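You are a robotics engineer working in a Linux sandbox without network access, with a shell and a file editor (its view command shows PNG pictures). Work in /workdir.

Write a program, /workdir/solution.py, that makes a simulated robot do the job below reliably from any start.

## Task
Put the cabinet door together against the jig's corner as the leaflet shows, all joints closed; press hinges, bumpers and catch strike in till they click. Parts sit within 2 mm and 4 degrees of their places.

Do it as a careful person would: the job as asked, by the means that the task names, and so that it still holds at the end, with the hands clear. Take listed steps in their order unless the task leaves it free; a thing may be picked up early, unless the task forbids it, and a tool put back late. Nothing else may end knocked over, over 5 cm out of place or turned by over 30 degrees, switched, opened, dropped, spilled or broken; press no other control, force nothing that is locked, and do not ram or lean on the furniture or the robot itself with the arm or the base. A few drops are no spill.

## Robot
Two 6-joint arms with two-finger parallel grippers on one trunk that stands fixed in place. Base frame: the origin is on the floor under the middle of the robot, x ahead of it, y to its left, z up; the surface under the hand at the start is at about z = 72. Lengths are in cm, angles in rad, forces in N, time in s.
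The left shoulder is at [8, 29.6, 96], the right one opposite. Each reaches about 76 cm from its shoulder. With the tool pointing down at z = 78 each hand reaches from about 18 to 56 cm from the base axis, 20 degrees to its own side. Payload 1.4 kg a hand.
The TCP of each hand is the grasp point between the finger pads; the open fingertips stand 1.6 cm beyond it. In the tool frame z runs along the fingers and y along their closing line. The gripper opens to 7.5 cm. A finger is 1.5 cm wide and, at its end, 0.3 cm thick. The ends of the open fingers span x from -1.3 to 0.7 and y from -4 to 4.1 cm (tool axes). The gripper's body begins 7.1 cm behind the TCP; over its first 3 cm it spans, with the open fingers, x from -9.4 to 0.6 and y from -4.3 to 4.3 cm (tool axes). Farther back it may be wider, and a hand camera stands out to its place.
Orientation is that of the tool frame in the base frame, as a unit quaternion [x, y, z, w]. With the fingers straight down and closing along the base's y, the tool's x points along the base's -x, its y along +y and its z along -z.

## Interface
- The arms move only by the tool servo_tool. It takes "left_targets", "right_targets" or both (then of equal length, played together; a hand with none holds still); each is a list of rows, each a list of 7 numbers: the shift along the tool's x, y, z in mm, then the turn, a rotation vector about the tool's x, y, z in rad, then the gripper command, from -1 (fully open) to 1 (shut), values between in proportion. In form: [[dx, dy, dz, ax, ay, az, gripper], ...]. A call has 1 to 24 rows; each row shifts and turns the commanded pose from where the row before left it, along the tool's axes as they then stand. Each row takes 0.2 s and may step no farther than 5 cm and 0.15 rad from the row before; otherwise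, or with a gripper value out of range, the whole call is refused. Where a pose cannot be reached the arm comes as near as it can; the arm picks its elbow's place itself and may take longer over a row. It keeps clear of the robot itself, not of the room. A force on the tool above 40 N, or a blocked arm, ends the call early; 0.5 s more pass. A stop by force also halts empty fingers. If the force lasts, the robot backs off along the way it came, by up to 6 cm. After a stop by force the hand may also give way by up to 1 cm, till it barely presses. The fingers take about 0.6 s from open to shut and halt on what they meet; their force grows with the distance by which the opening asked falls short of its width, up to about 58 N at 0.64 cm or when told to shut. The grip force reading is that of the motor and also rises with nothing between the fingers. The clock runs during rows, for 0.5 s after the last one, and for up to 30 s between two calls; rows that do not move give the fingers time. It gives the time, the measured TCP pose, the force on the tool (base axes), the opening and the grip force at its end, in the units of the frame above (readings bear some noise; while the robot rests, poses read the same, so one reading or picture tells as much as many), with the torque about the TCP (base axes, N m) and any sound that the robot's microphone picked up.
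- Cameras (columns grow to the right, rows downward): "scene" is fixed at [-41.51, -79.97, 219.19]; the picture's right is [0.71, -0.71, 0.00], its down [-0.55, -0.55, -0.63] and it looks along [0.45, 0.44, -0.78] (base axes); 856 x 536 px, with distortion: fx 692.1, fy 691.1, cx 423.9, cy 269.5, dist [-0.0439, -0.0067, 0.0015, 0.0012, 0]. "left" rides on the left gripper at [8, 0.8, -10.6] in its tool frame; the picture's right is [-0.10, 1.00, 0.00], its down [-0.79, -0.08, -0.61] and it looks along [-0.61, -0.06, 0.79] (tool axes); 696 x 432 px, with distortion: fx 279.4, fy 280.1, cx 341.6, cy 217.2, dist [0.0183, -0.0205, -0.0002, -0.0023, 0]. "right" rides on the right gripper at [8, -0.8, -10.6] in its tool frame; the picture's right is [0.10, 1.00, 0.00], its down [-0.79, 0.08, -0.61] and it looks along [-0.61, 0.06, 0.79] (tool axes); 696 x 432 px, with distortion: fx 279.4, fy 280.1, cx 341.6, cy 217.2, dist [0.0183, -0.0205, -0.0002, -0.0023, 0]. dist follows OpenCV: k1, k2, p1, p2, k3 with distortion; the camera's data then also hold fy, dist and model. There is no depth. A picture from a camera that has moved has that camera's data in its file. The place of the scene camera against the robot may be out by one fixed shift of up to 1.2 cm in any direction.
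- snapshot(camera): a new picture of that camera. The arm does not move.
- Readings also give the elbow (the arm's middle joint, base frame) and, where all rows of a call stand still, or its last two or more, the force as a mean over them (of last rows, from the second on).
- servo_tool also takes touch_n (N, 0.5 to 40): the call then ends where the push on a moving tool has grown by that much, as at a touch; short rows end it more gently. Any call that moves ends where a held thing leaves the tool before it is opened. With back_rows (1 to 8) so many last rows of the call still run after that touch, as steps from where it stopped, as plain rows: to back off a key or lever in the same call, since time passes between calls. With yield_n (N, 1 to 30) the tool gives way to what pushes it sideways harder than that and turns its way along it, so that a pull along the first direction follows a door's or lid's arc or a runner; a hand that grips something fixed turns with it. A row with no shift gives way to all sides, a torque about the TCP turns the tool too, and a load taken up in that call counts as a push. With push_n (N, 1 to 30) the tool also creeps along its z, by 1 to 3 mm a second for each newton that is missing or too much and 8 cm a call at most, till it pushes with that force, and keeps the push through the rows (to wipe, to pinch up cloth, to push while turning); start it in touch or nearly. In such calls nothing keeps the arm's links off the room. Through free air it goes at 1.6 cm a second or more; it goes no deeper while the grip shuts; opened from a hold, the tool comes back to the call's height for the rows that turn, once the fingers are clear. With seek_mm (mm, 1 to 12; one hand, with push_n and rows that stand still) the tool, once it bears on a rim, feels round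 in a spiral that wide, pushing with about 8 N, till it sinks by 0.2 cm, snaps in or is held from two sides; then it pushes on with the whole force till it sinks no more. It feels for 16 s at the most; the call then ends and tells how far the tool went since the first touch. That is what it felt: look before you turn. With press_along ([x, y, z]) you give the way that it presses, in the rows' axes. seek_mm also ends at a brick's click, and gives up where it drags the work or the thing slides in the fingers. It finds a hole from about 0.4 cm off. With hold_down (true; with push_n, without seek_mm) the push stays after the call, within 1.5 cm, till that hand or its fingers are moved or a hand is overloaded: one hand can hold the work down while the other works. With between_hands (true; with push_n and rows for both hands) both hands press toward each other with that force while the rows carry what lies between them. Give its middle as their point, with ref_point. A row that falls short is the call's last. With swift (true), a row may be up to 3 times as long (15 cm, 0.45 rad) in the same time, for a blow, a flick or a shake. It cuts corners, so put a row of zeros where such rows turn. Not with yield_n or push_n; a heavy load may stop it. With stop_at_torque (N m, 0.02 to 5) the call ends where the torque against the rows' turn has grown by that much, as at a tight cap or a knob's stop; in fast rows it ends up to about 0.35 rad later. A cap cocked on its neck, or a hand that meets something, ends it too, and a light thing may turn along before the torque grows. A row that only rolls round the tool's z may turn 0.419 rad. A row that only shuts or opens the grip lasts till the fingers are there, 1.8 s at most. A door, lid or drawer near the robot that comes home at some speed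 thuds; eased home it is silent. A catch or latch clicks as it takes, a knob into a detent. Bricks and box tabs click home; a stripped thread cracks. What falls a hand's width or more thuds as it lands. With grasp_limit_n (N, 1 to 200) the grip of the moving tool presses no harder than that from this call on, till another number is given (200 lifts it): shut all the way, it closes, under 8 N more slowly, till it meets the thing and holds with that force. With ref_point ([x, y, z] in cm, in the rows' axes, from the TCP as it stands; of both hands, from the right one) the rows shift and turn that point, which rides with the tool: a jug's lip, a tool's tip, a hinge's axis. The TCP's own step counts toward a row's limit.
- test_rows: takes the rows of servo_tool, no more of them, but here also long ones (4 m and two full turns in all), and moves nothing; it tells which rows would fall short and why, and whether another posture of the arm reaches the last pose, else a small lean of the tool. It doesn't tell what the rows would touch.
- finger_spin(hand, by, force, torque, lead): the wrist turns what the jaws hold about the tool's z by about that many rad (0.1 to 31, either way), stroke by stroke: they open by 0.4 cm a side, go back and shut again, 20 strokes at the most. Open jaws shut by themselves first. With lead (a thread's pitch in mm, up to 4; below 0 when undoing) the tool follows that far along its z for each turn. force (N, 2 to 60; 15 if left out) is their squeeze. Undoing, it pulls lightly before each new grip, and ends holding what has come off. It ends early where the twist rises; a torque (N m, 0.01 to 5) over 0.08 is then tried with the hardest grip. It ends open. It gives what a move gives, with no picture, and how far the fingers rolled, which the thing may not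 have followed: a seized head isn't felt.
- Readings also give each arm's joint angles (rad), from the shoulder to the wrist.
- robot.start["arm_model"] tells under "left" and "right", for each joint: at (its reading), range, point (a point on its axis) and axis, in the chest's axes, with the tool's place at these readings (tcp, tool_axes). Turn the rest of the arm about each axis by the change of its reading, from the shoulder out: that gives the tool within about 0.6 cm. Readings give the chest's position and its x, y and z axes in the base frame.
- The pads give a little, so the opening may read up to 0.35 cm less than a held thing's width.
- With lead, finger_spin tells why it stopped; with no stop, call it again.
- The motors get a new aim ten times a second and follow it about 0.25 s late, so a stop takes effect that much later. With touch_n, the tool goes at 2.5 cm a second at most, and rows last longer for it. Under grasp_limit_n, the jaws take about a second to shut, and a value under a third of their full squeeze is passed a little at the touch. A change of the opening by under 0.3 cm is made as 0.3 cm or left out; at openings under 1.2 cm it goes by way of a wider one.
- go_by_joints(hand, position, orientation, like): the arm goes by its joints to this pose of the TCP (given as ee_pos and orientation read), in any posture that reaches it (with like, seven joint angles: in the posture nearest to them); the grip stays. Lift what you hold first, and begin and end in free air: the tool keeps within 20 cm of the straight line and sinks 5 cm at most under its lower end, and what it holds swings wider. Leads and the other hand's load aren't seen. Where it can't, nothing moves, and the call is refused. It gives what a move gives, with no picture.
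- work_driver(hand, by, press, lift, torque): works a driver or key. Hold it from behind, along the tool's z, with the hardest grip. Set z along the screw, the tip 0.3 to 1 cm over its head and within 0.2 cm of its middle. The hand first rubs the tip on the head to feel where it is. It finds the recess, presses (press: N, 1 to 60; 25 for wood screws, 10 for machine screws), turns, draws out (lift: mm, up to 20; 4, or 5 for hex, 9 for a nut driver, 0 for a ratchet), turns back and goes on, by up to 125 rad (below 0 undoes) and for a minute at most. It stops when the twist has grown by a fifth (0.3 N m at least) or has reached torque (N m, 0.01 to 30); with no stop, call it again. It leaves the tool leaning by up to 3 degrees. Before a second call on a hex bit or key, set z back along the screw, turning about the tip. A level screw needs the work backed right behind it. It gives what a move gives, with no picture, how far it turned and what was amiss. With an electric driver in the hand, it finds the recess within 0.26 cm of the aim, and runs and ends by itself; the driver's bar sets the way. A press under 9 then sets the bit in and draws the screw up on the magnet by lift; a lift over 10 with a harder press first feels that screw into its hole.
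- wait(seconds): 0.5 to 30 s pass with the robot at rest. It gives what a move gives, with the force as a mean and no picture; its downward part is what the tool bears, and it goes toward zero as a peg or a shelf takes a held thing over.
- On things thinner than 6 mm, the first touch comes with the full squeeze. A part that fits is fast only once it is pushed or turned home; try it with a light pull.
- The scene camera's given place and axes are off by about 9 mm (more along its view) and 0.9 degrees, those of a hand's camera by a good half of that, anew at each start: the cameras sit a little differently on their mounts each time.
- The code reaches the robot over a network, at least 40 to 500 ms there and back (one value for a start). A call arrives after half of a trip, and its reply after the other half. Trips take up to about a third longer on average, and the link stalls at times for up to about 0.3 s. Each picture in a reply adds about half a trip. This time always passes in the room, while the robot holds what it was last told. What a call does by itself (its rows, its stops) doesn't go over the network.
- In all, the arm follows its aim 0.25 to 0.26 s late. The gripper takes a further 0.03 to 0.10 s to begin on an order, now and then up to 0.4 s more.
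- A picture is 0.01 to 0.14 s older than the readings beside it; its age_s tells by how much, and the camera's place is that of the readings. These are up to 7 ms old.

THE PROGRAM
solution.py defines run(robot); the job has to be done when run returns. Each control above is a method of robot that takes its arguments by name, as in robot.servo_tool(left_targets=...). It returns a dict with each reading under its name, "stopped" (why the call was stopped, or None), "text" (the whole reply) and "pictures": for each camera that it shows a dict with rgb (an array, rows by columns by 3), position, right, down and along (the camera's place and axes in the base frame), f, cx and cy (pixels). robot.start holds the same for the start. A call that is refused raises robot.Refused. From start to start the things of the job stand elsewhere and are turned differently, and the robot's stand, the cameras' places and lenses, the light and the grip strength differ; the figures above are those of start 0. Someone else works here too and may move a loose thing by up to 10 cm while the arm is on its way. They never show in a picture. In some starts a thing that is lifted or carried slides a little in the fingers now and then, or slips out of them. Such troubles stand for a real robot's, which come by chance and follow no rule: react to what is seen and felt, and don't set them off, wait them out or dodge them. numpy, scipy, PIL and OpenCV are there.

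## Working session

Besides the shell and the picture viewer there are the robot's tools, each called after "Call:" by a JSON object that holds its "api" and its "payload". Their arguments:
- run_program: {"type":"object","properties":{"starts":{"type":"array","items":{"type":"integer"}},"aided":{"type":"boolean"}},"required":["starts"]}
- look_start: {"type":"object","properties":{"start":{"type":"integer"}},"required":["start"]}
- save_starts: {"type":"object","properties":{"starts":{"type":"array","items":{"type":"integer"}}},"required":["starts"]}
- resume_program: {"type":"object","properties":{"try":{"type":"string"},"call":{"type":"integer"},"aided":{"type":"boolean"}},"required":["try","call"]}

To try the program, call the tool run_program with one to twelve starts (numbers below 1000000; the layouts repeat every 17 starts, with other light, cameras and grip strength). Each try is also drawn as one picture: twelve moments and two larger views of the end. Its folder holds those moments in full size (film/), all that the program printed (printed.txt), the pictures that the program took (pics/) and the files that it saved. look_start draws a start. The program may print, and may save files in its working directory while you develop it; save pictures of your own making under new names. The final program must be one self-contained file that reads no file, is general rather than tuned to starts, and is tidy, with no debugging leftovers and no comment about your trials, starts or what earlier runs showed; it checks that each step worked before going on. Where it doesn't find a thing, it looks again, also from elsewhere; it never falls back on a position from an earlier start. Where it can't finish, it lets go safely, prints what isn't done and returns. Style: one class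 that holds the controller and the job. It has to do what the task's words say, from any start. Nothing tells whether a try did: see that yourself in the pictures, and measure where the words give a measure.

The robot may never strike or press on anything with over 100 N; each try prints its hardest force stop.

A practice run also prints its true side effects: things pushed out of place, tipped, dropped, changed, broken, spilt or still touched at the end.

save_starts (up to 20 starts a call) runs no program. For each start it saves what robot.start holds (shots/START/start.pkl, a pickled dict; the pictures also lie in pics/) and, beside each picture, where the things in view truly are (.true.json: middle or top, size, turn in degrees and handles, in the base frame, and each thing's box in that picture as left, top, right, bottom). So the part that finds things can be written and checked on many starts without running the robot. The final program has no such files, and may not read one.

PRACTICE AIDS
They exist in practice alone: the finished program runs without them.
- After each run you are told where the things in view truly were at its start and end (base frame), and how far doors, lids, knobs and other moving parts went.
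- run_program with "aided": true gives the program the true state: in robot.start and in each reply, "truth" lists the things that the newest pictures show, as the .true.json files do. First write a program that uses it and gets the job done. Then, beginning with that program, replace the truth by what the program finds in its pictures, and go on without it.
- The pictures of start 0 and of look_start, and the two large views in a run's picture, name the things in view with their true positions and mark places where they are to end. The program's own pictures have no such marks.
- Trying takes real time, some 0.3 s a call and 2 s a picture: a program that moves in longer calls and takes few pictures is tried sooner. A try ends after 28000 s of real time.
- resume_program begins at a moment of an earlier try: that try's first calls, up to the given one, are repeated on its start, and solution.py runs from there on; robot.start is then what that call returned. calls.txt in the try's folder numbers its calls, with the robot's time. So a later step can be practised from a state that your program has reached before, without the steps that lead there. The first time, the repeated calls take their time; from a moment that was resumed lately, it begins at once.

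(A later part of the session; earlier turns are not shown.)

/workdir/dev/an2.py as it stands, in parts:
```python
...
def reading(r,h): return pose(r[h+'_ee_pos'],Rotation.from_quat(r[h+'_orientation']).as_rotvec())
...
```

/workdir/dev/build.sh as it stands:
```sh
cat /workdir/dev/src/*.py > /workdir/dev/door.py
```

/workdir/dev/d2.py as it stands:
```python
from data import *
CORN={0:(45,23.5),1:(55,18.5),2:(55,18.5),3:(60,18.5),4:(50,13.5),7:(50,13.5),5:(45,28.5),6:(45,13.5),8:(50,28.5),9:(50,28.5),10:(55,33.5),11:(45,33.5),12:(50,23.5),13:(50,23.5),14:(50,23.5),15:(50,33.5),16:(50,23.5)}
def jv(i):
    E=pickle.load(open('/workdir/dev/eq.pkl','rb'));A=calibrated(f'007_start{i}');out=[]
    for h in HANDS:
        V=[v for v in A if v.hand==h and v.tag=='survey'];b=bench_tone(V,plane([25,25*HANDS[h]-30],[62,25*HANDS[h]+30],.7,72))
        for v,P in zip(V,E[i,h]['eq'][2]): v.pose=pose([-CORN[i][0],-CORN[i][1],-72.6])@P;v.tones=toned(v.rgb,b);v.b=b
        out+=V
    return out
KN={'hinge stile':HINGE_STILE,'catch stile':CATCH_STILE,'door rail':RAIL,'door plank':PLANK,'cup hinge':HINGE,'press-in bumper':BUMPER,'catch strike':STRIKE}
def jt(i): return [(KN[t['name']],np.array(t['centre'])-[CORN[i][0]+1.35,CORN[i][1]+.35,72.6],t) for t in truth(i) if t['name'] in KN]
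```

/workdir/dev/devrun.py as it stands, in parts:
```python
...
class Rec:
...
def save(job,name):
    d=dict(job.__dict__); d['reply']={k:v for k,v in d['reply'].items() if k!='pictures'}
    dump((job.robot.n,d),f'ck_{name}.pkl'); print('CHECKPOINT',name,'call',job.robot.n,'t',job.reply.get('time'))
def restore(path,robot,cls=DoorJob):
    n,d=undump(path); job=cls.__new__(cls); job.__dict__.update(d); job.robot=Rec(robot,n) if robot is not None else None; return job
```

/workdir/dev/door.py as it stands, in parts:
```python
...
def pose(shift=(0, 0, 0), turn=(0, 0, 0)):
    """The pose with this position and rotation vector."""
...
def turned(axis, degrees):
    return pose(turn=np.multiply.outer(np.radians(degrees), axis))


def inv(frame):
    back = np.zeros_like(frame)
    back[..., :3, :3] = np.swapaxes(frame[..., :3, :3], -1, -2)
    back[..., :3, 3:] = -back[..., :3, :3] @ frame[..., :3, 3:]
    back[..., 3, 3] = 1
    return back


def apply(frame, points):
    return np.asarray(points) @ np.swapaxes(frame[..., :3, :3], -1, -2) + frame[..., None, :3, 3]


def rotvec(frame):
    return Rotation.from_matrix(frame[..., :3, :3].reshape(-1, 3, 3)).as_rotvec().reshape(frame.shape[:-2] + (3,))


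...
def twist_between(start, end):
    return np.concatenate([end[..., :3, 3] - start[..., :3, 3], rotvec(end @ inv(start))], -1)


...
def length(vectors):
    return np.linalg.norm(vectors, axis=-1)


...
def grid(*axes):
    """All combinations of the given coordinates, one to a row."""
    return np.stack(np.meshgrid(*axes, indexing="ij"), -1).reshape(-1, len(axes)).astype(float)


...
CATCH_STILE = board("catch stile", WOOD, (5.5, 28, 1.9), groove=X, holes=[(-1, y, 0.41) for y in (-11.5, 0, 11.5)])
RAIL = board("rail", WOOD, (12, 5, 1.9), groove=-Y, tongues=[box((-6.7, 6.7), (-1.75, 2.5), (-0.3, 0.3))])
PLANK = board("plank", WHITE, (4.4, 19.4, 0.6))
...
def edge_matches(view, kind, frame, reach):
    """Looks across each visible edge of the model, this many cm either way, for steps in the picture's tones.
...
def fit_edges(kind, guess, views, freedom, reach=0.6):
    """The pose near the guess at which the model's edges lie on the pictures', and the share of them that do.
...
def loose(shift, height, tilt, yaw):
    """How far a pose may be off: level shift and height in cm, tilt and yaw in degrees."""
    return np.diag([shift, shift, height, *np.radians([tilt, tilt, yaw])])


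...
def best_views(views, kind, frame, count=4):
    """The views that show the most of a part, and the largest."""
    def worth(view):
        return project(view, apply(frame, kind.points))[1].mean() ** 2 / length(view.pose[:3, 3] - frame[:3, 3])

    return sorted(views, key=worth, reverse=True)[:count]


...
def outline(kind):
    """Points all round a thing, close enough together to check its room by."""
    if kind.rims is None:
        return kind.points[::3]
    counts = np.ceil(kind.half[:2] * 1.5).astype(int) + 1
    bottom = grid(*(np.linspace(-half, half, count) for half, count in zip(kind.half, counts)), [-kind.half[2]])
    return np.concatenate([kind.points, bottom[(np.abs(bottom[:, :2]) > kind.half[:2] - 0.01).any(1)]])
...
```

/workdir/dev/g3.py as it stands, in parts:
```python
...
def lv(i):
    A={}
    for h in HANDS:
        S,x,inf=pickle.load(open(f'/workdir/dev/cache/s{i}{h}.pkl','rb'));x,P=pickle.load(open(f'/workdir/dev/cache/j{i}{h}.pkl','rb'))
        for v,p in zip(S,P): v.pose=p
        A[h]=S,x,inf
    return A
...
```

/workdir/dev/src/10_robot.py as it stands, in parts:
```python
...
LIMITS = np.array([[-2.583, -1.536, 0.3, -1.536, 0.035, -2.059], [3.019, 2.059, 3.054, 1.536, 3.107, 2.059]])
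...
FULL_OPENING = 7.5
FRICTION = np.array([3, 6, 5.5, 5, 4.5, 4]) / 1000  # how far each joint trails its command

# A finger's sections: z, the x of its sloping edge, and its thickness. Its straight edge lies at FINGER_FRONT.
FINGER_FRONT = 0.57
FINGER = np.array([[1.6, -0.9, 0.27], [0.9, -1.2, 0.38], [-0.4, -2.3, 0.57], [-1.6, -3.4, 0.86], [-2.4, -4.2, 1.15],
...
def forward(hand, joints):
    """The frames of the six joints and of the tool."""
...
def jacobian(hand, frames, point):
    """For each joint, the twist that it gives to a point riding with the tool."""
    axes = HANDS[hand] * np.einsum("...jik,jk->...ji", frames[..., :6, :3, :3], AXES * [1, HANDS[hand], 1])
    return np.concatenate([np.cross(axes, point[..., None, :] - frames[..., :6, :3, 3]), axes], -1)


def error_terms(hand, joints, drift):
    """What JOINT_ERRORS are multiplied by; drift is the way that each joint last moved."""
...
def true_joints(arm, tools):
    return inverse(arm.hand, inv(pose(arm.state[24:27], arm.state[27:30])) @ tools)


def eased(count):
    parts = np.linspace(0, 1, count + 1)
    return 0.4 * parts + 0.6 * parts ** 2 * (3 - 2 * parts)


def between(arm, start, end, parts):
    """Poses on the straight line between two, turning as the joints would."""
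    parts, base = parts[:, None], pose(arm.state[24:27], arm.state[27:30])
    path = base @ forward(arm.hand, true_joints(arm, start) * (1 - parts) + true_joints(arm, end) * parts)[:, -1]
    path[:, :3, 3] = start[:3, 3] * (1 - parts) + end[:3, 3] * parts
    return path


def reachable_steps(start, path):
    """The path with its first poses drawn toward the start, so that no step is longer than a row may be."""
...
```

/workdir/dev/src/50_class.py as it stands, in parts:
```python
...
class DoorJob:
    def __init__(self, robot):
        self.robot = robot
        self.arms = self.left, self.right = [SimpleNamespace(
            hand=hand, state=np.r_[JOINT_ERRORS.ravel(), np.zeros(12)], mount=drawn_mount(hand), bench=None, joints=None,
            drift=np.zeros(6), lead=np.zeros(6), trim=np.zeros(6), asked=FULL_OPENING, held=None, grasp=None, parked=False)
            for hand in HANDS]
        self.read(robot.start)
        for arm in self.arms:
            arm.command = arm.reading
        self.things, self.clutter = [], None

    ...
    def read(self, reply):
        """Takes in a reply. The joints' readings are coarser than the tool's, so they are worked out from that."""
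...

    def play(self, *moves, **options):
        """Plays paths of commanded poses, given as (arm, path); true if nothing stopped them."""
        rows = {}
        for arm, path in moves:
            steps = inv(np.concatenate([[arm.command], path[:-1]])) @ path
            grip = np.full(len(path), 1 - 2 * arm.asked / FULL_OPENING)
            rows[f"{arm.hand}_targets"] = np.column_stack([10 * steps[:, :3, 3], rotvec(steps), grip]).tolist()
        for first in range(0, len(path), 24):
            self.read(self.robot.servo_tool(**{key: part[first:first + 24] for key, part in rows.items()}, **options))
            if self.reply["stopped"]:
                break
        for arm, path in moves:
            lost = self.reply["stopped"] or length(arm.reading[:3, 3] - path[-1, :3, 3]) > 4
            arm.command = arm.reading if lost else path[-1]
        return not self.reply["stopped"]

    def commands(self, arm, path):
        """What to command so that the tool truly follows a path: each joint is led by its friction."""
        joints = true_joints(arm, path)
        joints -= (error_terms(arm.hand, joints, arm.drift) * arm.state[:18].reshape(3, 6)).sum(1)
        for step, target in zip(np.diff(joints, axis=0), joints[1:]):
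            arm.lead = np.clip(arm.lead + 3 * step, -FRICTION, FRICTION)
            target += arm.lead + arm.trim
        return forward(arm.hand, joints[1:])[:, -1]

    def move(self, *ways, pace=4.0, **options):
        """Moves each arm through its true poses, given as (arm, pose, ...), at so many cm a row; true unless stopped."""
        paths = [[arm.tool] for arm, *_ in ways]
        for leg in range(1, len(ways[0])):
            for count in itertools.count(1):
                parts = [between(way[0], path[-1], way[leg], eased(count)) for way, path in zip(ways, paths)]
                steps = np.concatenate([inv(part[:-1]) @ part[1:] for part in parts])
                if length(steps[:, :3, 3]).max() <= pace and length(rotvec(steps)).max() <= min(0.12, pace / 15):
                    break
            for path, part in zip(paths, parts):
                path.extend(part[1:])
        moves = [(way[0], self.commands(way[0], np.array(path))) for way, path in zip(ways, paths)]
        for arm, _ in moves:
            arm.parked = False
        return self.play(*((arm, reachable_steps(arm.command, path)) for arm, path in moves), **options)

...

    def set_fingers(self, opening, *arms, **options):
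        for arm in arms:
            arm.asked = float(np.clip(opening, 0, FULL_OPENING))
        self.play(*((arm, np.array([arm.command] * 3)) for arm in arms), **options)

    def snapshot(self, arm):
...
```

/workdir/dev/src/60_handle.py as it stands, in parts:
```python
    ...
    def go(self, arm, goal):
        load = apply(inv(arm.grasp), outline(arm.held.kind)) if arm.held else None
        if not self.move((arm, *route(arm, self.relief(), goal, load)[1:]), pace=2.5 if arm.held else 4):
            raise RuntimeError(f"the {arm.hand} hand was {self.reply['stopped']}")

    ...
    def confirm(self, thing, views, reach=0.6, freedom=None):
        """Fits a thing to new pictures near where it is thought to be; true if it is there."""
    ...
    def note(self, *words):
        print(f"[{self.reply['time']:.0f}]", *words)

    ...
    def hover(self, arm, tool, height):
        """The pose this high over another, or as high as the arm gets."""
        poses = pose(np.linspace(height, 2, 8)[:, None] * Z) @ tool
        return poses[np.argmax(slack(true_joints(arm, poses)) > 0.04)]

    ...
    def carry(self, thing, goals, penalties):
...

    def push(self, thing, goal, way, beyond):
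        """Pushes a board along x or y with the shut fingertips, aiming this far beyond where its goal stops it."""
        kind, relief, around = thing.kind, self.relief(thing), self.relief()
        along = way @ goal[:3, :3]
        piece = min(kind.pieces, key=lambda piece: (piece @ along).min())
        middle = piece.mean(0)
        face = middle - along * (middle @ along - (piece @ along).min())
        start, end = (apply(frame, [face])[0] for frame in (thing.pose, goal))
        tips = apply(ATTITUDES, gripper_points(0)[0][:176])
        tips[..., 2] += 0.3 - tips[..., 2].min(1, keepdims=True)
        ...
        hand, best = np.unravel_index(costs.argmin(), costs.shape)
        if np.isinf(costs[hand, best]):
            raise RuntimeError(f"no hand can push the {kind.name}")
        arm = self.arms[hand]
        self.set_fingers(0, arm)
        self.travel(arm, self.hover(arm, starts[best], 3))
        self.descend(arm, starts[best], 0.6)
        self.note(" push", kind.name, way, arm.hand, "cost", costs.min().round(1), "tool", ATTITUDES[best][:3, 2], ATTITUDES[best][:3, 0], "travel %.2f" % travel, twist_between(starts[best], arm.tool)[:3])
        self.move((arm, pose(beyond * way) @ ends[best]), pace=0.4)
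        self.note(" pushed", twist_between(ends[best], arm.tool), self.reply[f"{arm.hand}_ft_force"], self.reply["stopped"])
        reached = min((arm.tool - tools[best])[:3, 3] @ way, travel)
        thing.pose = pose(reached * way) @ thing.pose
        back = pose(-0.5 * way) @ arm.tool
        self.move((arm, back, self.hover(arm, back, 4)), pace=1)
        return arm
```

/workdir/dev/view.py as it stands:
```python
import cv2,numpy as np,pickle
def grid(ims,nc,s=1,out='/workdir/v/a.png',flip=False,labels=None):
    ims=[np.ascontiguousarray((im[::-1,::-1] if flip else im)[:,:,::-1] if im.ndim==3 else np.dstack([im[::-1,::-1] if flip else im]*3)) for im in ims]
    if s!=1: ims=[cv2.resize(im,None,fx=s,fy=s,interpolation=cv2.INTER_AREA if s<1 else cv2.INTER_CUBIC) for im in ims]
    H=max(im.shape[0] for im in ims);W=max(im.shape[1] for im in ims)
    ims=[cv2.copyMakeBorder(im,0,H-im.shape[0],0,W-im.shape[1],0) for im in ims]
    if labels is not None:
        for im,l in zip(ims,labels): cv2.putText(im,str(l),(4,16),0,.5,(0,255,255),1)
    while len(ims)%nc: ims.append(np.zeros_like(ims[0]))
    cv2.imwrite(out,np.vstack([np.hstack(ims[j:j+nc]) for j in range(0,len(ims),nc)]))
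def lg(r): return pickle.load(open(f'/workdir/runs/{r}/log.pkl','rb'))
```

```bash
cd /workdir; python - <<'E'
p='dev/src/10_robot.py';s=open(p).read()
s=s.replace("""FRICTION = np.array([3, 6, 5.5, 5, 4.5, 4]) / 1000  # how far each joint trails its command
""","""FRICTION = np.array([3, 6, 5.5, 5, 4.5, 4]) / 1000  # how far each joint trails its command
STIFFNESS = np.array([75, 75, 75, 11, 11, 10]) * 100  # N cm for each rad that a joint is off its command
FINGERTIP = np.array([-0.15, 0, 1.5])
""")
open(p,'w').write(s)
p='dev/src/50_class.py';s=open(p).read()
a=s.index("    def play(");b=s.index("    def set_fingers")
s=s[:a]+'''    def play(self, *moves, **options):
        """Plays paths of commanded poses, given as (arm, path); true if nothing stopped them."""
        rows = {}
        for arm, path in moves:
            steps = inv(np.concatenate([[arm.command], path[:-1]])) @ path
            grip = np.full(len(path), 1 - 2 * arm.asked / FULL_OPENING)
            rows[f"{arm.hand}_targets"] = np.column_stack([10 * steps[:, :3, 3], rotvec(steps), grip]).tolist()
        for first in range(0, len(path), 24):
            self.read(self.robot.servo_tool(**{key: part[first:first + 24] for key, part in rows.items()}, **options))
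            stopped = self.reply["stopped"] or "out of reach" in self.reply["text"]
            if stopped:
                self.note("STOPPED", self.reply["stopped"], [l for l in self.reply["text"].split("\\n") if "reach" in l])
                break
        for arm, path in moves:
            arm.command = path[-1]
            if stopped:
                self.anchor(arm)
        return not stopped

    def anchor(self, arm):
        """Makes the commanded pose known again after a call that was cut short, by setting it to where the tool is."""
        arm.command, arm.lead, arm.force = arm.reading, np.zeros(6), np.zeros(3)
        try:
            self.read(self.robot.go_by_joints(
                hand=arm.hand, position=arm.reading[:3, 3].tolist(), like=list(self.reply[f"{arm.hand}_joint angles"]),
                orientation=Rotation.from_matrix(arm.reading[:3, :3]).as_quat().tolist()))
        except self.robot.Refused:
            arm.trim = np.zeros(6)

    def commands(self, arm, path, force):
        """What to command so that the tool truly follows a path and comes to exert a force: the joints are soft."""
        joints = true_joints(arm, path)
        joints -= (error_terms(arm.hand, joints, arm.drift) * arm.state[:18].reshape(3, 6)).sum(1)
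        frames = forward(arm.hand, joints)
        levers = jacobian(arm.hand, frames, apply(frames[:, -1], [arm.point])[:, 0])[..., :3]
        give = np.einsum("nij,nj->ni", levers, np.linspace(arm.force, force, len(path))) / STIFFNESS
        for step, target in zip(np.diff(joints, axis=0), joints[1:]):
            arm.lead = np.clip(arm.lead + 3 * step, -FRICTION, FRICTION)
            target += arm.lead + arm.trim
        arm.force = np.array(force, float)
        return forward(arm.hand, np.clip(joints + give, *LIMITS + [[0.01], [-0.01]])[1:])[:, -1]

    def move(self, *ways, pace=4.0, force=(0, 0, 0), **options):
        """Moves each arm through its true poses, given as (arm, pose, ...), at so many cm a row; true unless stopped."""
        paths = [[arm.tool] for arm, *_ in ways]
        for leg in range(1, len(ways[0])):
            for count in itertools.count(1 + int(length((force - ways[0][0].force) * [1, 1, 0.25]))):
                parts = [between(way[0], path[-1], way[leg], eased(count)) for way, path in zip(ways, paths)]
                steps = np.concatenate([inv(part[:-1]) @ part[1:] for part in parts])
                if length(steps[:, :3, 3]).max() <= pace and length(rotvec(steps)).max() <= min(0.12, pace / 15):
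                    break
            for path, part in zip(paths, parts):
                path.extend(part[1:])
        moves = [(way[0], self.commands(way[0], np.array(path), force)) for way, path in zip(ways, paths)]
        for arm, _ in moves:
            arm.parked = False
        return self.play(*((arm, reachable_steps(arm.command, path)) for arm, path in moves), **options)

    def settle(self, arm, goal, tolerance=0.12):
        """Corrects a free arm till its tool is at the goal; returns how far off it stays."""
        for _ in range(6):
            error = twist_between(arm.tool, goal)
            if length(error * np.repeat([1, 4], 3)) < tolerance or length(error[:3]) > 1.5:
                break
            arm.trim = np.clip(arm.trim + 0.55 * (true_joints(arm, goal) - true_joints(arm, arm.tool)), -0.04, 0.04)
            self.move((arm, goal))
        return length(arm.tool[:3, 3] - goal[:3, 3])

'''+s[b:]
s=s.replace("drift=np.zeros(6), lead=np.zeros(6), trim=np.zeros(6), asked=FULL_OPENING, held=None, grasp=None, parked=False)","drift=np.zeros(6), lead=np.zeros(6), trim=np.zeros(6), force=np.zeros(3), point=FINGERTIP, asked=FULL_OPENING,\n            held=None, grasp=None, parked=False)")
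open(p,'w').write(s)
p='dev/src/60_handle.py';s=open(p).read()
s=s.replace("""        load = apply(inv(arm.grasp), outline(arm.held.kind)) if arm.held else None
""","""        load = apply(inv(arm.grasp), outline(arm.held.kind)) if arm.held else None
        arm.trim = arm.trim / 2
""")
s=s.replace("def push(self, thing, goal, way, beyond):","def push(self, thing, goal, way, force):")
s=s.replace('''aiming this far beyond where its goal stops it."""''','''till it stands at its goal against this force."""''')
s=s.replace("""        self.move((arm, pose(beyond * way) @ ends[best]), pace=0.4)
        self.note(" pushed", twist_between(ends[best], arm.tool), self.reply[f"{arm.hand}_ft_force"], self.reply["stopped"])
""","""        self.move((arm, ends[best]), pace=0.5, force=way)
        self.note(" slid", twist_between(ends[best], arm.tool), self.reply[f"{arm.hand}_ft_force"], self.reply["stopped"])
        self.move((arm, ends[best]), force=force * way)
        self.note(" pushed", twist_between(ends[best], arm.tool), self.reply[f"{arm.hand}_ft_force"], self.reply["stopped"])
""")
s=s.replace("""        self.move((arm, back, self.hover(arm, back, 4)), pace=1)
        return arm""","""        self.move((arm, back), pace=1)
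        self.move((arm, self.hover(arm, back, 4)), pace=1.5)
        return arm""")
open(p,'w').write(s)
p='dev/devrun.py';s=open(p).read()
s=s.replace("job.robot=Rec(robot,n) if robot is not None else None; return job","""job.robot=Rec(robot,n) if robot is not None else None
    for a in job.arms:
        for k,v in dict(force=np.zeros(3),point=FINGERTIP).items(): a.__dict__.setdefault(k,v)
    if robot is not None: job.read(robot.start)
    return job""")
open(p,'w').write(s)
E
sh dev/build.sh; cat > solution.py <<'E'
import sys; sys.path.insert(0,'/workdir/dev')
from devrun import *
def run(robot):
    j=restore('/workdir/runs/015_start7/ck_a.pkl',robot)
    def seat(t,goal,ways):
        for way in ways:
            a=j.push(t,goal,way,5); j.confirm(t,[j.snapshot(a)])
    R=sorted([t for t in j.things if t.kind is RAIL],key=lambda t:t.pose[0,3])
    j.carry(R[0],pose(grid([-12.7],[-3.5],[.95])),np.array([0]))
    seat(R[0],pose([-11.5,-2.5,.95]),(Y,X))
    j.read(j.robot.wait(seconds=.5));save(j,'a')
    P=sorted([t for t in j.things if t.kind is PLANK],key=lambda t:-t.pose[1,3])
    for t,x0,x in zip(P,(-9,-13,-16.35),(-6.95,-11.35,-15.75)):
        j.carry(t,pose(grid([x0],[-15.3],[.92])),np.array([0]))
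        seat(t,pose([x,-13.95,.92]),(Y,X))
    j.read(j.robot.wait(seconds=.5));save(j,'b')
E
```

```text
(no output)
```

Call:
{"api": "resume_program", "payload": {"try": "015_start7", "call": 140}}

```text
start 7: the program crashed; ended at 399 s after 120 calls; force stops 0; side effects: none; picture: runs/017_start7/film.png
truly, at the start (base frame, cm): hinge stile middle [40.6, 30.8, 72.9], turned -1.0 degrees; catch stile middle [37.5, 21.2, 72.9], turned -179.0 degrees; door rail middle [30.2, 39.6, 72.9], turned -101.0 degrees; door rail middle [54.0, 41.6, 72.9], turned -90.0 degrees; door plank middle [34.0, -21.6, 73.2], turned 4.0 degrees; door plank middle [35.8, -28.9, 73.2], turned 4.0 degrees; door plank middle [33.3, -36.6, 73.2], turned -4.0 degrees; cup hinge middle [52.1, -35.3, 73.1], turned 18.0 degrees; cup hinge middle [59.2, -45.1, 73.1], turned 178.0 degrees; press-in bumper middle [38.7, -44.2, 72.7], turned -24.0 degrees; catch strike middle [51.4, -28.1, 72.9], turned -115.0 degrees; press-in bumper middle [65.3, -31.5, 72.7], turned -179.0 degrees; leg socket middle [32.5, -58.5, 74.0], turned -97.0 degrees; leg socket middle [41.5, -58.5, 74.0], turned -82.0 degrees; leg socket middle [32.5, -67.5, 74.0], turned -85.0 degrees; leg socket middle [41.5, -67.5, 74.0], turned -93.0 degrees
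truly, at the end (base frame, cm): hinge stile middle [49.0, 0.0, 73.5], turned -90.0 degrees; catch stile middle [37.5, 21.2, 72.9], turned -179.0 degrees; door rail middle [40.2, 11.5, 73.5], turned -90.0 degrees; door rail middle [54.0, 41.6, 72.9], turned -90.0 degrees; door plank middle [44.8, -0.1, 73.5], turned 90.0 degrees; door plank middle [40.4, 0.0, 73.5], turned 90.0 degrees; door plank middle [33.3, -36.6, 73.2], turned -4.0 degrees; cup hinge middle [52.1, -35.3, 73.1], turned 18.0 degrees; cup hinge middle [59.2, -45.1, 73.1], turned 178.0 degrees; door leaflet middle [63.4, 2.5, 85.3], turned -90.0 degrees
2  0.2  -0.   -0.   -0.  ] [-3.3, -2.7, 1.0] None
[336]  pushed [ 0.36  0.02  0.24  0.   -0.01 -0.  ] [-6.4, -2.2, 0.6] None
[339] confirm plank 0.6 [-0.12  0.02 -0.02 -0.   -0.01  0.  ] [ -7.07 -14.23   1.41]
[339] plan plank right cost 3.8 2.6 stop 0 of 2 [-13.   -15.3    0.92] tool z [ 0.13 -0.02 -0.99] at [-0.   -0.32  1.26]
[345] confirm plank 0.95 [-0.4  -0.08  0.23  0.02 -0.01 -0.  ] [-16.31 -42.91   1.  ]
[349]  down [-0.06  0.03 -0.01  0.    0.01  0.  ]
[349]  settled [-0.06  0.03 -0.01  0.    0.01  0.  ]
[350]  closed 4.32 51.2 [ 0.01  0.05 -0.04  0.    0.    0.  ]
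[352] confirm plank 0.94 [ 0.13  0.01 -0.15  0.   -0.    0.  ] [-16.08 -42.83   4.83]
[352]  in hand True 4.32 [-0.04 -0.43  1.37]
[357] confirm plank 0.93 [-0.03  0.14 -0.01 -0.01  0.    0.  ] [-13.17 -15.09   3.78]
[357]  in hand True 4.32 [-0.02 -0.58  1.37]
[362]  put [ 0.04  0.09  0.22 -0.   -0.    0.  ]
[366] confirm plank 0.95 [ 0.12 -0.06  0.36  0.01  0.01  0.  ] [-12.88 -15.36   1.28]
[374]  push plank [0. 1. 0.] right cost 2.5 tool [-0.07  0.25 -0.97] [-0.97 -0.26 -0.  ] travel 1.41 [ 0.1  -0.01  0.09]
[376]  slid [ 0.37  0.24  0.23  0.01 -0.    0.  ] [-5.2, -3.1, 1.2] None
[378]  pushed [ 0.34  0.36  0.28  0.02 -0.01 -0.  ] [1.7, -3.4, -0.2] None
[381] confirm plank 0.93 [-0.26 -0.31  0.15 -0.01 -0.05 -0.  ] [-13.14 -14.26   1.42]
[392]  push plank [1. 0. 0.] right cost 2.1 tool [ 0.25 -0.07 -0.97] [-0.26 -0.97 -0.  ] travel 1.79 [0.27 0.35 0.22]
[394]  slid [ 0.22  0.2   0.43  0.   -0.01 -0.  ] [1.6, 5.1, -1.3] None
[396]  pushed [ 0.32  0.13  0.22  0.01 -0.01  0.  ] [-8.1, -4.5, 1.4] None
[399] confirm plank 0.71 [-0.21  0.11 -0.1  -0.    0.05  0.  ] [-11.56 -14.15   1.32]
[399] plan plank left cost inf inf stop 0 of 2 [-16.35 -15.3    0.92] tool z [ 0.7  -0.07 -0.71] at [-0.   -2.19  1.37]
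Traceback (most recent call last):
  File "solution.py", line 14, in run
    j.carry(t,pose(grid([x0],[-15.3],[.92])),np.array([0]))
    ~~~~~~~^^^^^^^^^^^^^^^^^^^^^^^^^^^^^^^^^^^^^^^^^^^^^^^^
  File "/workdir/dev/door.py", line 1274, in carry
    if self.pick(thing, step):
       ~~~~~~~~~^^^^^^^^^^^^^
  File "/workdir/dev/door.py", line 1233, in pick
    arm, before = step.arm, thing.pose
                  ^^^^^^^^
AttributeError: 'NoneType' object has no attribute 'arm'
```

```bash
cd /workdir; cat runs/017_start7/printed.txt | cut -c1-200 | head -70
```

```text
[217] plan rail left cost 4.0 1.8 stop 0 of 1 [-12.7   -3.5    0.95] tool z [ 0. -0. -1.] at [-0.15  0.    1.15]
[230] confirm rail 0.94 [-0.04 -0.03  0.    0.    0.    0.  ] [-21.43  25.55   0.35]
[233]  down [ 0.02 -0.02 -0.05 -0.    0.01 -0.  ]
[233]  settled [ 0.02 -0.02 -0.05 -0.    0.01 -0.  ]
[235]  closed 4.93 51.0 [ 0.02 -0.04 -0.1   0.    0.    0.  ]
[236] confirm rail 0.81 [-0.02 -0.03 -0.05 -0.    0.    0.  ] [-21.27  25.56   4.21]
[236]  in hand True 4.93 [-0.12 -0.    1.1 ]
[241] confirm rail 0.88 [ 0.01 -0.    0.   -0.    0.   -0.  ] [-12.65  -3.44   3.77]
[241]  in hand True 4.93 [-0.12 -0.    1.09]
[247]  put [-0.07  0.05  0.03  0.    0.    0.  ]
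[251] confirm rail 0.92 [-0.08 -0.01  0.    0.    0.    0.  ] [-12.78  -3.51   0.95]
[257]  push rail [0. 1. 0.] left cost 2.4 tool [-0.07  0.25 -0.97] [-0.97 -0.26 -0.  ] travel 1.01 [ 0.08 -0.12  0.12]
[259]  slid [-0.08 -0.03  0.14  0.   -0.01 -0.  ] [1.3, -5.1, 0.8] None
[260]  pushed [-0.08  0.14  0.19  0.01  0.   -0.01] [-0.9, -6.9, 1.5] None
[264] confirm rail 0.61 [ 0.06 -0.04  0.    0.    0.    0.02] [-12.71  -2.54   0.95]
[272]  push rail [1. 0. 0.] left cost 2.9 tool [ 0.35  0.35 -0.87] [-0.71  0.71 -0.  ] travel 1.22 [ 0.22 -0.32  0.1 ]
[274]  slid [ 0.17 -0.3   0.16 -0.   -0.01 -0.  ] [-1.9, 0.3, 1.0] None
[275]  pushed [ 0.3  -0.29  0.17 -0.   -0.01 -0.01] [-4.9, -2.3, 1.3] None
[278] confirm rail 0.91 [ 0.08  0.    0.    0.    0.   -0.03] [-11.41  -2.54   0.95]
CHECKPOINT a call 182 t 279.6
[280] plan plank right cost 3.7 2.5 stop 0 of 2 [ -9.   -15.3    0.92] tool z [-0. -0. -1.] at [-0.   -0.15  1.2 ]
[289] confirm plank 0.95 [-0.4  -0.07  0.25 -0.   -0.02 -0.  ] [-18.12 -35.58   0.98]
[294]  down [-0.04  0.   -0.08 -0.    0.    0.  ]
[294]  settled [-0.04  0.   -0.08 -0.    0.    0.  ]
[295]  closed 4.32 51.2 [-0.03  0.01 -0.09 -0.    0.    0.  ]
[297] confirm plank 0.94 [ 0.09 -0.03 -0.06 -0.    0.01  0.  ] [-17.9  -35.63   4.91]
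[297]  in hand True 4.32 [-0.05 -0.28  1.18]
[301] confirm plank 0.9 [-0.03  0.06 -0.   -0.01 -0.    0.  ] [ -9.06 -15.36   3.88]
[301]  in hand True 4.32 [-0.02 -0.35  1.18]
[306]  put [-0.16 -0.02  0.28 -0.    0.    0.  ]
[309] confirm plank 0.95 [-0.14 -0.01  0.4   0.01  0.   -0.  ] [ -9.14 -15.31   1.32]
[318]  push plank [0. 1. 0.] right cost 2.5 tool [-0.07  0.25 -0.97] [-0.97 -0.26 -0.  ] travel 1.36 [0.01 0.05 0.04]
[319]  slid [ 0.27  0.25  0.16  0.01 -0.   -0.  ] [-3.0, -1.5, 0.3] None
[321]  pushed [ 0.18  0.4   0.26  0.02 -0.01  0.  ] [7.6, -2.4, -2.4] None
[324] confirm plank 0.95 [-0.34 -0.3   0.1  -0.02 -0.06 -0.  ] [ -9.48 -14.25   1.43]
[332]  push plank [1. 0. 0.] right cost 2.1 tool [ 0.25 -0.07 -0.97] [-0.26 -0.97 -0.  ] travel 2.53 [ 0.08  0.03 -0.01]
[334]  slid [ 0.27  0.02  0.2  -0.   -0.   -0.  ] [-3.3, -2.7, 1.0] None
[336]  pushed [ 0.36  0.02  0.24  0.   -0.01 -0.  ] [-6.4, -2.2, 0.6] None
[339] confirm plank 0.6 [-0.12  0.02 -0.02 -0.   -0.01  0.  ] [ -7.07 -14.23   1.41]
[339] plan plank right cost 3.8 2.6 stop 0 of 2 [-13.   -15.3    0.92] tool z [ 0.13 -0.02 -0.99] at [-0.   -0.32  1.26]
[345] confirm plank 0.95 [-0.4  -0.08  0.23  0.02 -0.01 -0.  ] [-16.31 -42.91   1.  ]
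[349]  down [-0.06  0.03 -0.01  0.    0.01  0.  ]
[349]  settled [-0.06  0.03 -0.01  0.    0.01  0.  ]
[350]  closed 4.32 51.2 [ 0.01  0.05 -0.04  0.    0.    0.  ]
[352] confirm plank 0.94 [ 0.13  0.01 -0.15  0.   -0.    0.  ] [-16.08 -42.83   4.83]
[352]  in hand True 4.32 [-0.04 -0.43  1.37]
[357] confirm plank 0.93 [-0.03  0.14 -0.01 -0.01  0.    0.  ] [-13.17 -15.09   3.78]
[357]  in hand True 4.32 [-0.02 -0.58  1.37]
[362]  put [ 0.04  0.09  0.22 -0.   -0.    0.  ]
[366] confirm plank 0.95 [ 0.12 -0.06  0.36  0.01  0.01  0.  ] [-12.88 -15.36   1.28]
[374]  push plank [0. 1. 0.] right cost 2.5 tool [-0.07  0.25 -0.97] [-0.97 -0.26 -0.  ] travel 1.41 [ 0.1  -0.01  0.09]
[376]  slid [ 0.37  0.24  0.23  0.01 -0.    0.  ] [-5.2, -3.1, 1.2] None
[378]  pushed [ 0.34  0.36  0.28  0.02 -0.01 -0.  ] [1.7, -3.4, -0.2] None
[381] confirm plank 0.93 [-0.26 -0.31  0.15 -0.01 -0.05 -0.  ] [-13.14 -14.26   1.42]
[392]  push plank [1. 0. 0.] right cost 2.1 tool [ 0.25 -0.07 -0.97] [-0.26 -0.97 -0.  ] travel 1.79 [0.27 0.35 0.22]
[394]  slid [ 0.22  0.2   0.43  0.   -0.01 -0.  ] [1.6, 5.1, -1.3] None
[396]  pushed [ 0.32  0.13  0.22  0.01 -0.01  0.  ] [-8.1, -4.5, 1.4] None
[399] confirm plank 0.71 [-0.21  0.11 -0.1  -0.    0.05  0.  ] [-11.56 -14.15   1.32]
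[399] plan plank left cost inf inf stop 0 of 2 [-16.35 -15.3    0.92] tool z [ 0.7  -0.07 -0.71] at [-0.   -2.19  1.37]
Traceback (most recent call last):
  File "solution.py", line 14, in run
    j.carry(t,pose(grid([x0],[-15.3],[.92])),np.array([0]))
    ~~~~~~~^^^^^^^^^^^^^^^^^^^^^^^^^^^^^^^^^^^^^^^^^^^^^^^^
  File "/workdir/dev/door.py", line 1274, in carry
    if self.pick(thing, step):
       ~~~~~~~~~^^^^^^^^^^^^^
```

```bash
cd /workdir; ls runs/017_start7/pics | grep png | tr '\n' ' '; cd dev; python - <<'E'
from view import *
import glob
F=sorted(glob.glob('/workdir/runs/017_start7/pics/*_right.png'))
ims=[cv2.imread(f)[:,:,::-1] for f in F[:7]]
grid([ims[i] for i in (0,1,3,4,5)]+[cv2.imread(F[-1])[:,:,::-1]],2)
E
```

```text
178_left.png 183_left.png 185_left.png 196_left.png 206_left.png 217_left.png 223_right.png 229_right.png 232_right.png 239_right.png 249_right.png 259_right.png 262_right.png 268_right.png 271_right.png 279_right.png 289_right.png 303_right.png 
```

View /workdir/v/a.png

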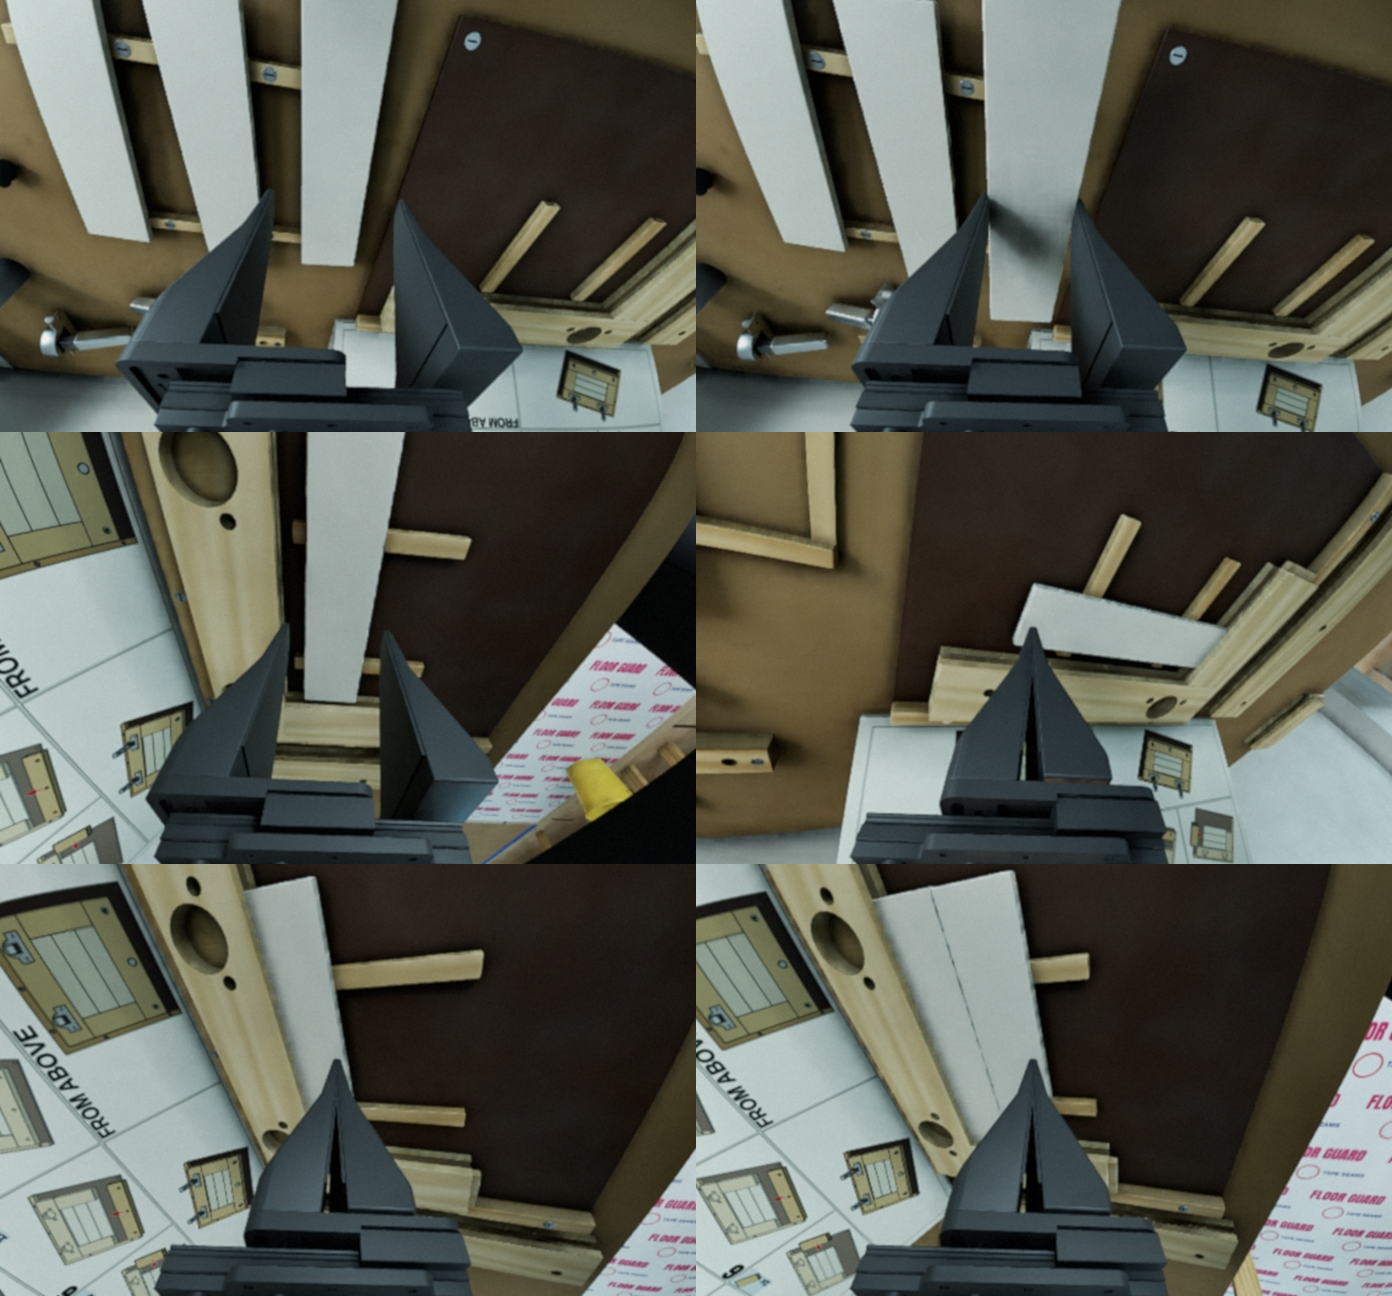

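```bash
cd /workdir/dev; cat > q1.py <<'E'
from g3 import *
for i in range(17):
    print(i,[(tuple(c.round(1)),round(t['yaw']),round(t['tilt'])) for k,c,t in jt(i) if k is PLANK])
E
python q1.py | sed 's/np.float64//g'; cat > q2.py <<'E'
from g3 import *
import door
src=open('door.py').read()
for i in (1,2,4,7,8,10):
    A=lv(i);V=A['left'][0]+A['right'][0]
    for k,c,t in jt(i):
        if k in (PLANK,RAIL,CATCH_STILE) and c[0]<-5:
            g=pose(c)@turned(Z,t['yaw']+(90 if k is not RAIL else 0))
            if k is RAIL: g=max((g@turned(Z,a) for a in (0,90)),key=lambda g:fit_edges(k,g,best_views(V,k,g,6),loose(.6,0,0,3),.8)[1])
            S=best_views(V,k,g,6);f,sh=fit_edges(k,g,S,loose(.6,.6,8,3),.8)
            res=[]
            for v in S:
                p,sp,n,found,st=edge_matches(v,k,f,.15);b=st.argmax(1);ok=st.max(1)>.5
                res.append(np.median(found[np.arange(len(b)),b][ok]))
            print(i,k.name,'%.2f dz %.2f'%(sh,f[2,3]-c[2]),np.round(res,1))
E
python q2.py
```

```text
0 [(((-17.8), (-36.8), (0.6)), -4, 0), (((-15.8), (-43.6), (0.6)), 0, 0), (((-14.7), (-51.4), (0.6)), 4, 0)]
1 [(((-18.8), (-55.0), (0.2)), -1, 15), (((-15.8), (-43.6), (0.6)), 0, 0), (((-15.8), (-36.0), (0.6)), 0, 0)]
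2 [(((-18.1), (-43.6), (0.6)), -2, 0), (((-17.6), (-35.6), (0.6)), 6, 0), (((-15.1), (-50.4), (0.6)), 0, 0)]
3 [(((-17.2), (-50.7), (0.6)), -1, 0), (((-13.6), (-43.4), (0.6)), 1, 0), (((-9.0), (-36.2), (0.6)), -4, 5)]
4 [(((-16.6), (-50.6), (0.6)), 0, 0), (((-16.6), (-35.6), (0.6)), -1, 0), (((-7.1), (-44.0), (0.4)), -2, 4)]
5 [(((-16.6), (-36.4), (0.6)), 4, 0), (((-14.5), (-44.2), (0.6)), -4, 0), (((-13.5), (-53.8), (0.6)), 2, 22)]
6 [(((-16.4), (-44.6), (0.6)), -1, 0), (((-14.6), (-53.4), (0.6)), 9, 0), (((-14.7), (-36.0), (0.6)), 7, 0)]
7 [(((-18.1), (-50.4), (0.6)), -4, 0), (((-17.4), (-35.4), (0.6)), 4, 0), (((-15.6), (-42.8), (0.6)), 4, 0)]
8 [(((-17.5), (-53.4), (0.6)), 1, 0), (((-16.0), (-36.2), (0.6)), 7, 0), (((-15.2), (-44.7), (0.6)), 2, 0)]
9 [(((-17.0), (-35.8), (0.6)), -2, 0), (((-15.0), (-50.4), (0.6)), -3, 0), (((-13.6), (-43.4), (0.6)), 3, 0)]
10 [(((-18.4), (-36.0), (0.6)), 4, 0), (((-15.1), (-44.2), (0.6)), 0, 0), (((-14.2), (-51.6), (0.6)), 1, 0)]
11 [(((-16.7), (-54.8), (0.3)), 6, 12), (((-16.7), (-41.8), (0.6)), 7, 0), (((-15.4), (-34.6), (0.6)), 0, 0)]
12 [(((-17.0), (-43.7), (0.6)), 6, 0), (((-16.6), (-55.6), (0.3)), -11, 4), (((-9.0), (-35.7), (0.6)), -3, 5)]
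13 [(((-16.4), (-37.2), (0.6)), 0, 0), (((-15.8), (-43.6), (0.6)), 0, 0), (((-14.5), (-54.4), (0.4)), -2, 16)]
14 [(((-14.4), (-44.6), (0.6)), 2, 0), (((-13.6), (-35.0), (0.6)), 4, 0), (((-12.8), (-55.0), (0.2)), 4, 16)]
15 [(((-16.6), (-51.4), (0.6)), 2, 0), (((-14.8), (-44.4), (0.6)), -1, 0), (((-14.8), (-37.2), (0.6)), 0, 0)]
16 [(((-18.6), (-54.0), (0.5)), -3, 17), (((-16.2), (-45.0), (0.6)), 0, 0), (((-16.5), (-36.2), (0.6)), -6, 0)]
1 catch stile 0.97 dz -0.00 [0.2 0.1 0.2 0.2 0.  0.1]
1 plank 0.88 dz 0.06 [-0.2  0.2  0.4  0.6 -0.7  0.2]
1 plank 0.80 dz 0.24 [0.3 0.3 1.4 0.1 0.3 0.3]
1 plank 0.87 dz 0.21 [0.7 0.3 0.2 0.1 0.2 0.7]
1 rail 0.93 dz -0.07 [0.4 0.1 0.2 0.2 0.1 0.1]
2 catch stile 0.94 dz -0.00 [-0.  -0.1  0.1  0.1 -0.  -0.1]
2 plank 0.97 dz 0.06 [0.4 0.2 0.  0.  0.1 0.1]
2 plank 0.90 dz 0.05 [ 0.   0.6  0.1  0.2  0.1 -0. ]
2 plank 0.93 dz 0.08 [ 0.3 -0.   0.   0.4  0.3  0.6]
2 rail 0.85 dz -0.03 [ 0.1  0.1  0.1  0.3 -0.1  0.4]
4 catch stile 0.97 dz 0.03 [ 0.1 -0.  -0.1  0.   0.2  0.1]
4 plank 0.98 dz 0.11 [ 0.3 -0.1  0.4  0.1 -0.3 -0.2]
4 plank 0.98 dz 0.05 [ 0.4  0.2  0.   0.1  0.2 -0.1]
4 plank 0.97 dz 0.08 [ 0.3  0.   0.2 -0.1  0.2  0.2]
4 rail 0.85 dz -0.03 [-0.   0.3 -0.2  0.   0.3  0.3]
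7 catch stile 0.95 dz -0.03 [-0.   0.2  0.1 -0.1 -0.   0.1]
7 plank 0.98 dz 0.21 [ 0.5 -0.1  0.5  0.1  0.  -0.2]
7 plank 0.90 dz 0.14 [ 1.   0.2  0.7  0.9  0.2 -0. ]
7 plank 0.90 dz 0.14 [ 0.   0.7  0.3  0.1 -0.1  0.3]
7 rail 0.94 dz -0.07 [ 0.1 -0.1  0.1  0.1  0.1  0. ]
8 catch stile 0.96 dz 0.01 [0.3 0.3 0.5 0.4 0.1 0.2]
8 plank 0.92 dz 0.17 [0.7 0.1 0.7 0.3 0.1 0.5]
8 plank 0.82 dz 0.12 [ 0.5 -0.   0.1  0.3  0.   0.4]
8 plank 0.85 dz 0.16 [ 0.3  0.2  0.1 -0.2  0.3  0.5]
8 rail 0.77 dz -0.07 [ 0.2  0.3  0.3  0.2 -0.5 -0.3]
10 catch stile 0.96 dz -0.03 [ 0.1 -0.   0.1 -0.   0.   0.2]
10 plank 0.89 dz 0.21 [0.4 0.5 0.5 0.2 0.2 0.1]
10 plank 0.86 dz 0.25 [ 0.6  0.3  0.4 -0.  -0.1  0.6]
10 plank 0.82 dz 0.26 [0.7 0.8 0.2 0.1 0.6 0.3]
10 rail 0.82 dz -0.07 [ 0.3 -0.   0.3 -0.   0.3  0. ]
```

```bash
cd /workdir/dev; python - <<'E'
import cv2,numpy as np
np.set_printoptions(linewidth=200)
im=cv2.imread('/workdir/runs/017_start7/pics/239_right.png').astype(float).mean(2)
for r in (30,60,140,180):
    row=im[r];d=np.diff(row);a=d[280:330].argmax()+280;b=d[360:420].argmin()+360
    print(r,row[a-5:a+7].round(),row[b-5:b+7].round())
c=cv2.imread('/workdir/runs/017_start7/pics/239_right.png')
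cv2.imwrite('/workdir/v/a.png',cv2.resize(c[60:290,260:490],None,fx=4,fy=4,interpolation=cv2.INTER_NEAREST))
E
```

```text
30 [  5.   4.   1.   2.  22.  62. 111. 151. 169. 172. 170. 169.] [174. 175. 177. 179. 167. 122.  62.  20.  14.  18.  21.  21.]
60 [  7.   5.   3.   0.  13.  51. 102. 145. 164. 168. 169. 169.] [173. 173. 174. 173. 161. 124.  72.  28.  11.  14.  18.  19.]
140 [  3.   3.   4.   1.   3.  27.  76. 120. 145. 154. 153. 153.] [165. 167. 168. 167. 160. 137.  84.  31.   7.   8.  10.  10.]
180 [  3.   2.   2.   0.   8.  45.  96. 139. 157. 162. 162. 161.] [161. 162. 164. 161. 137.  85.  31.  11.  13.  14.  17.  19.]
```

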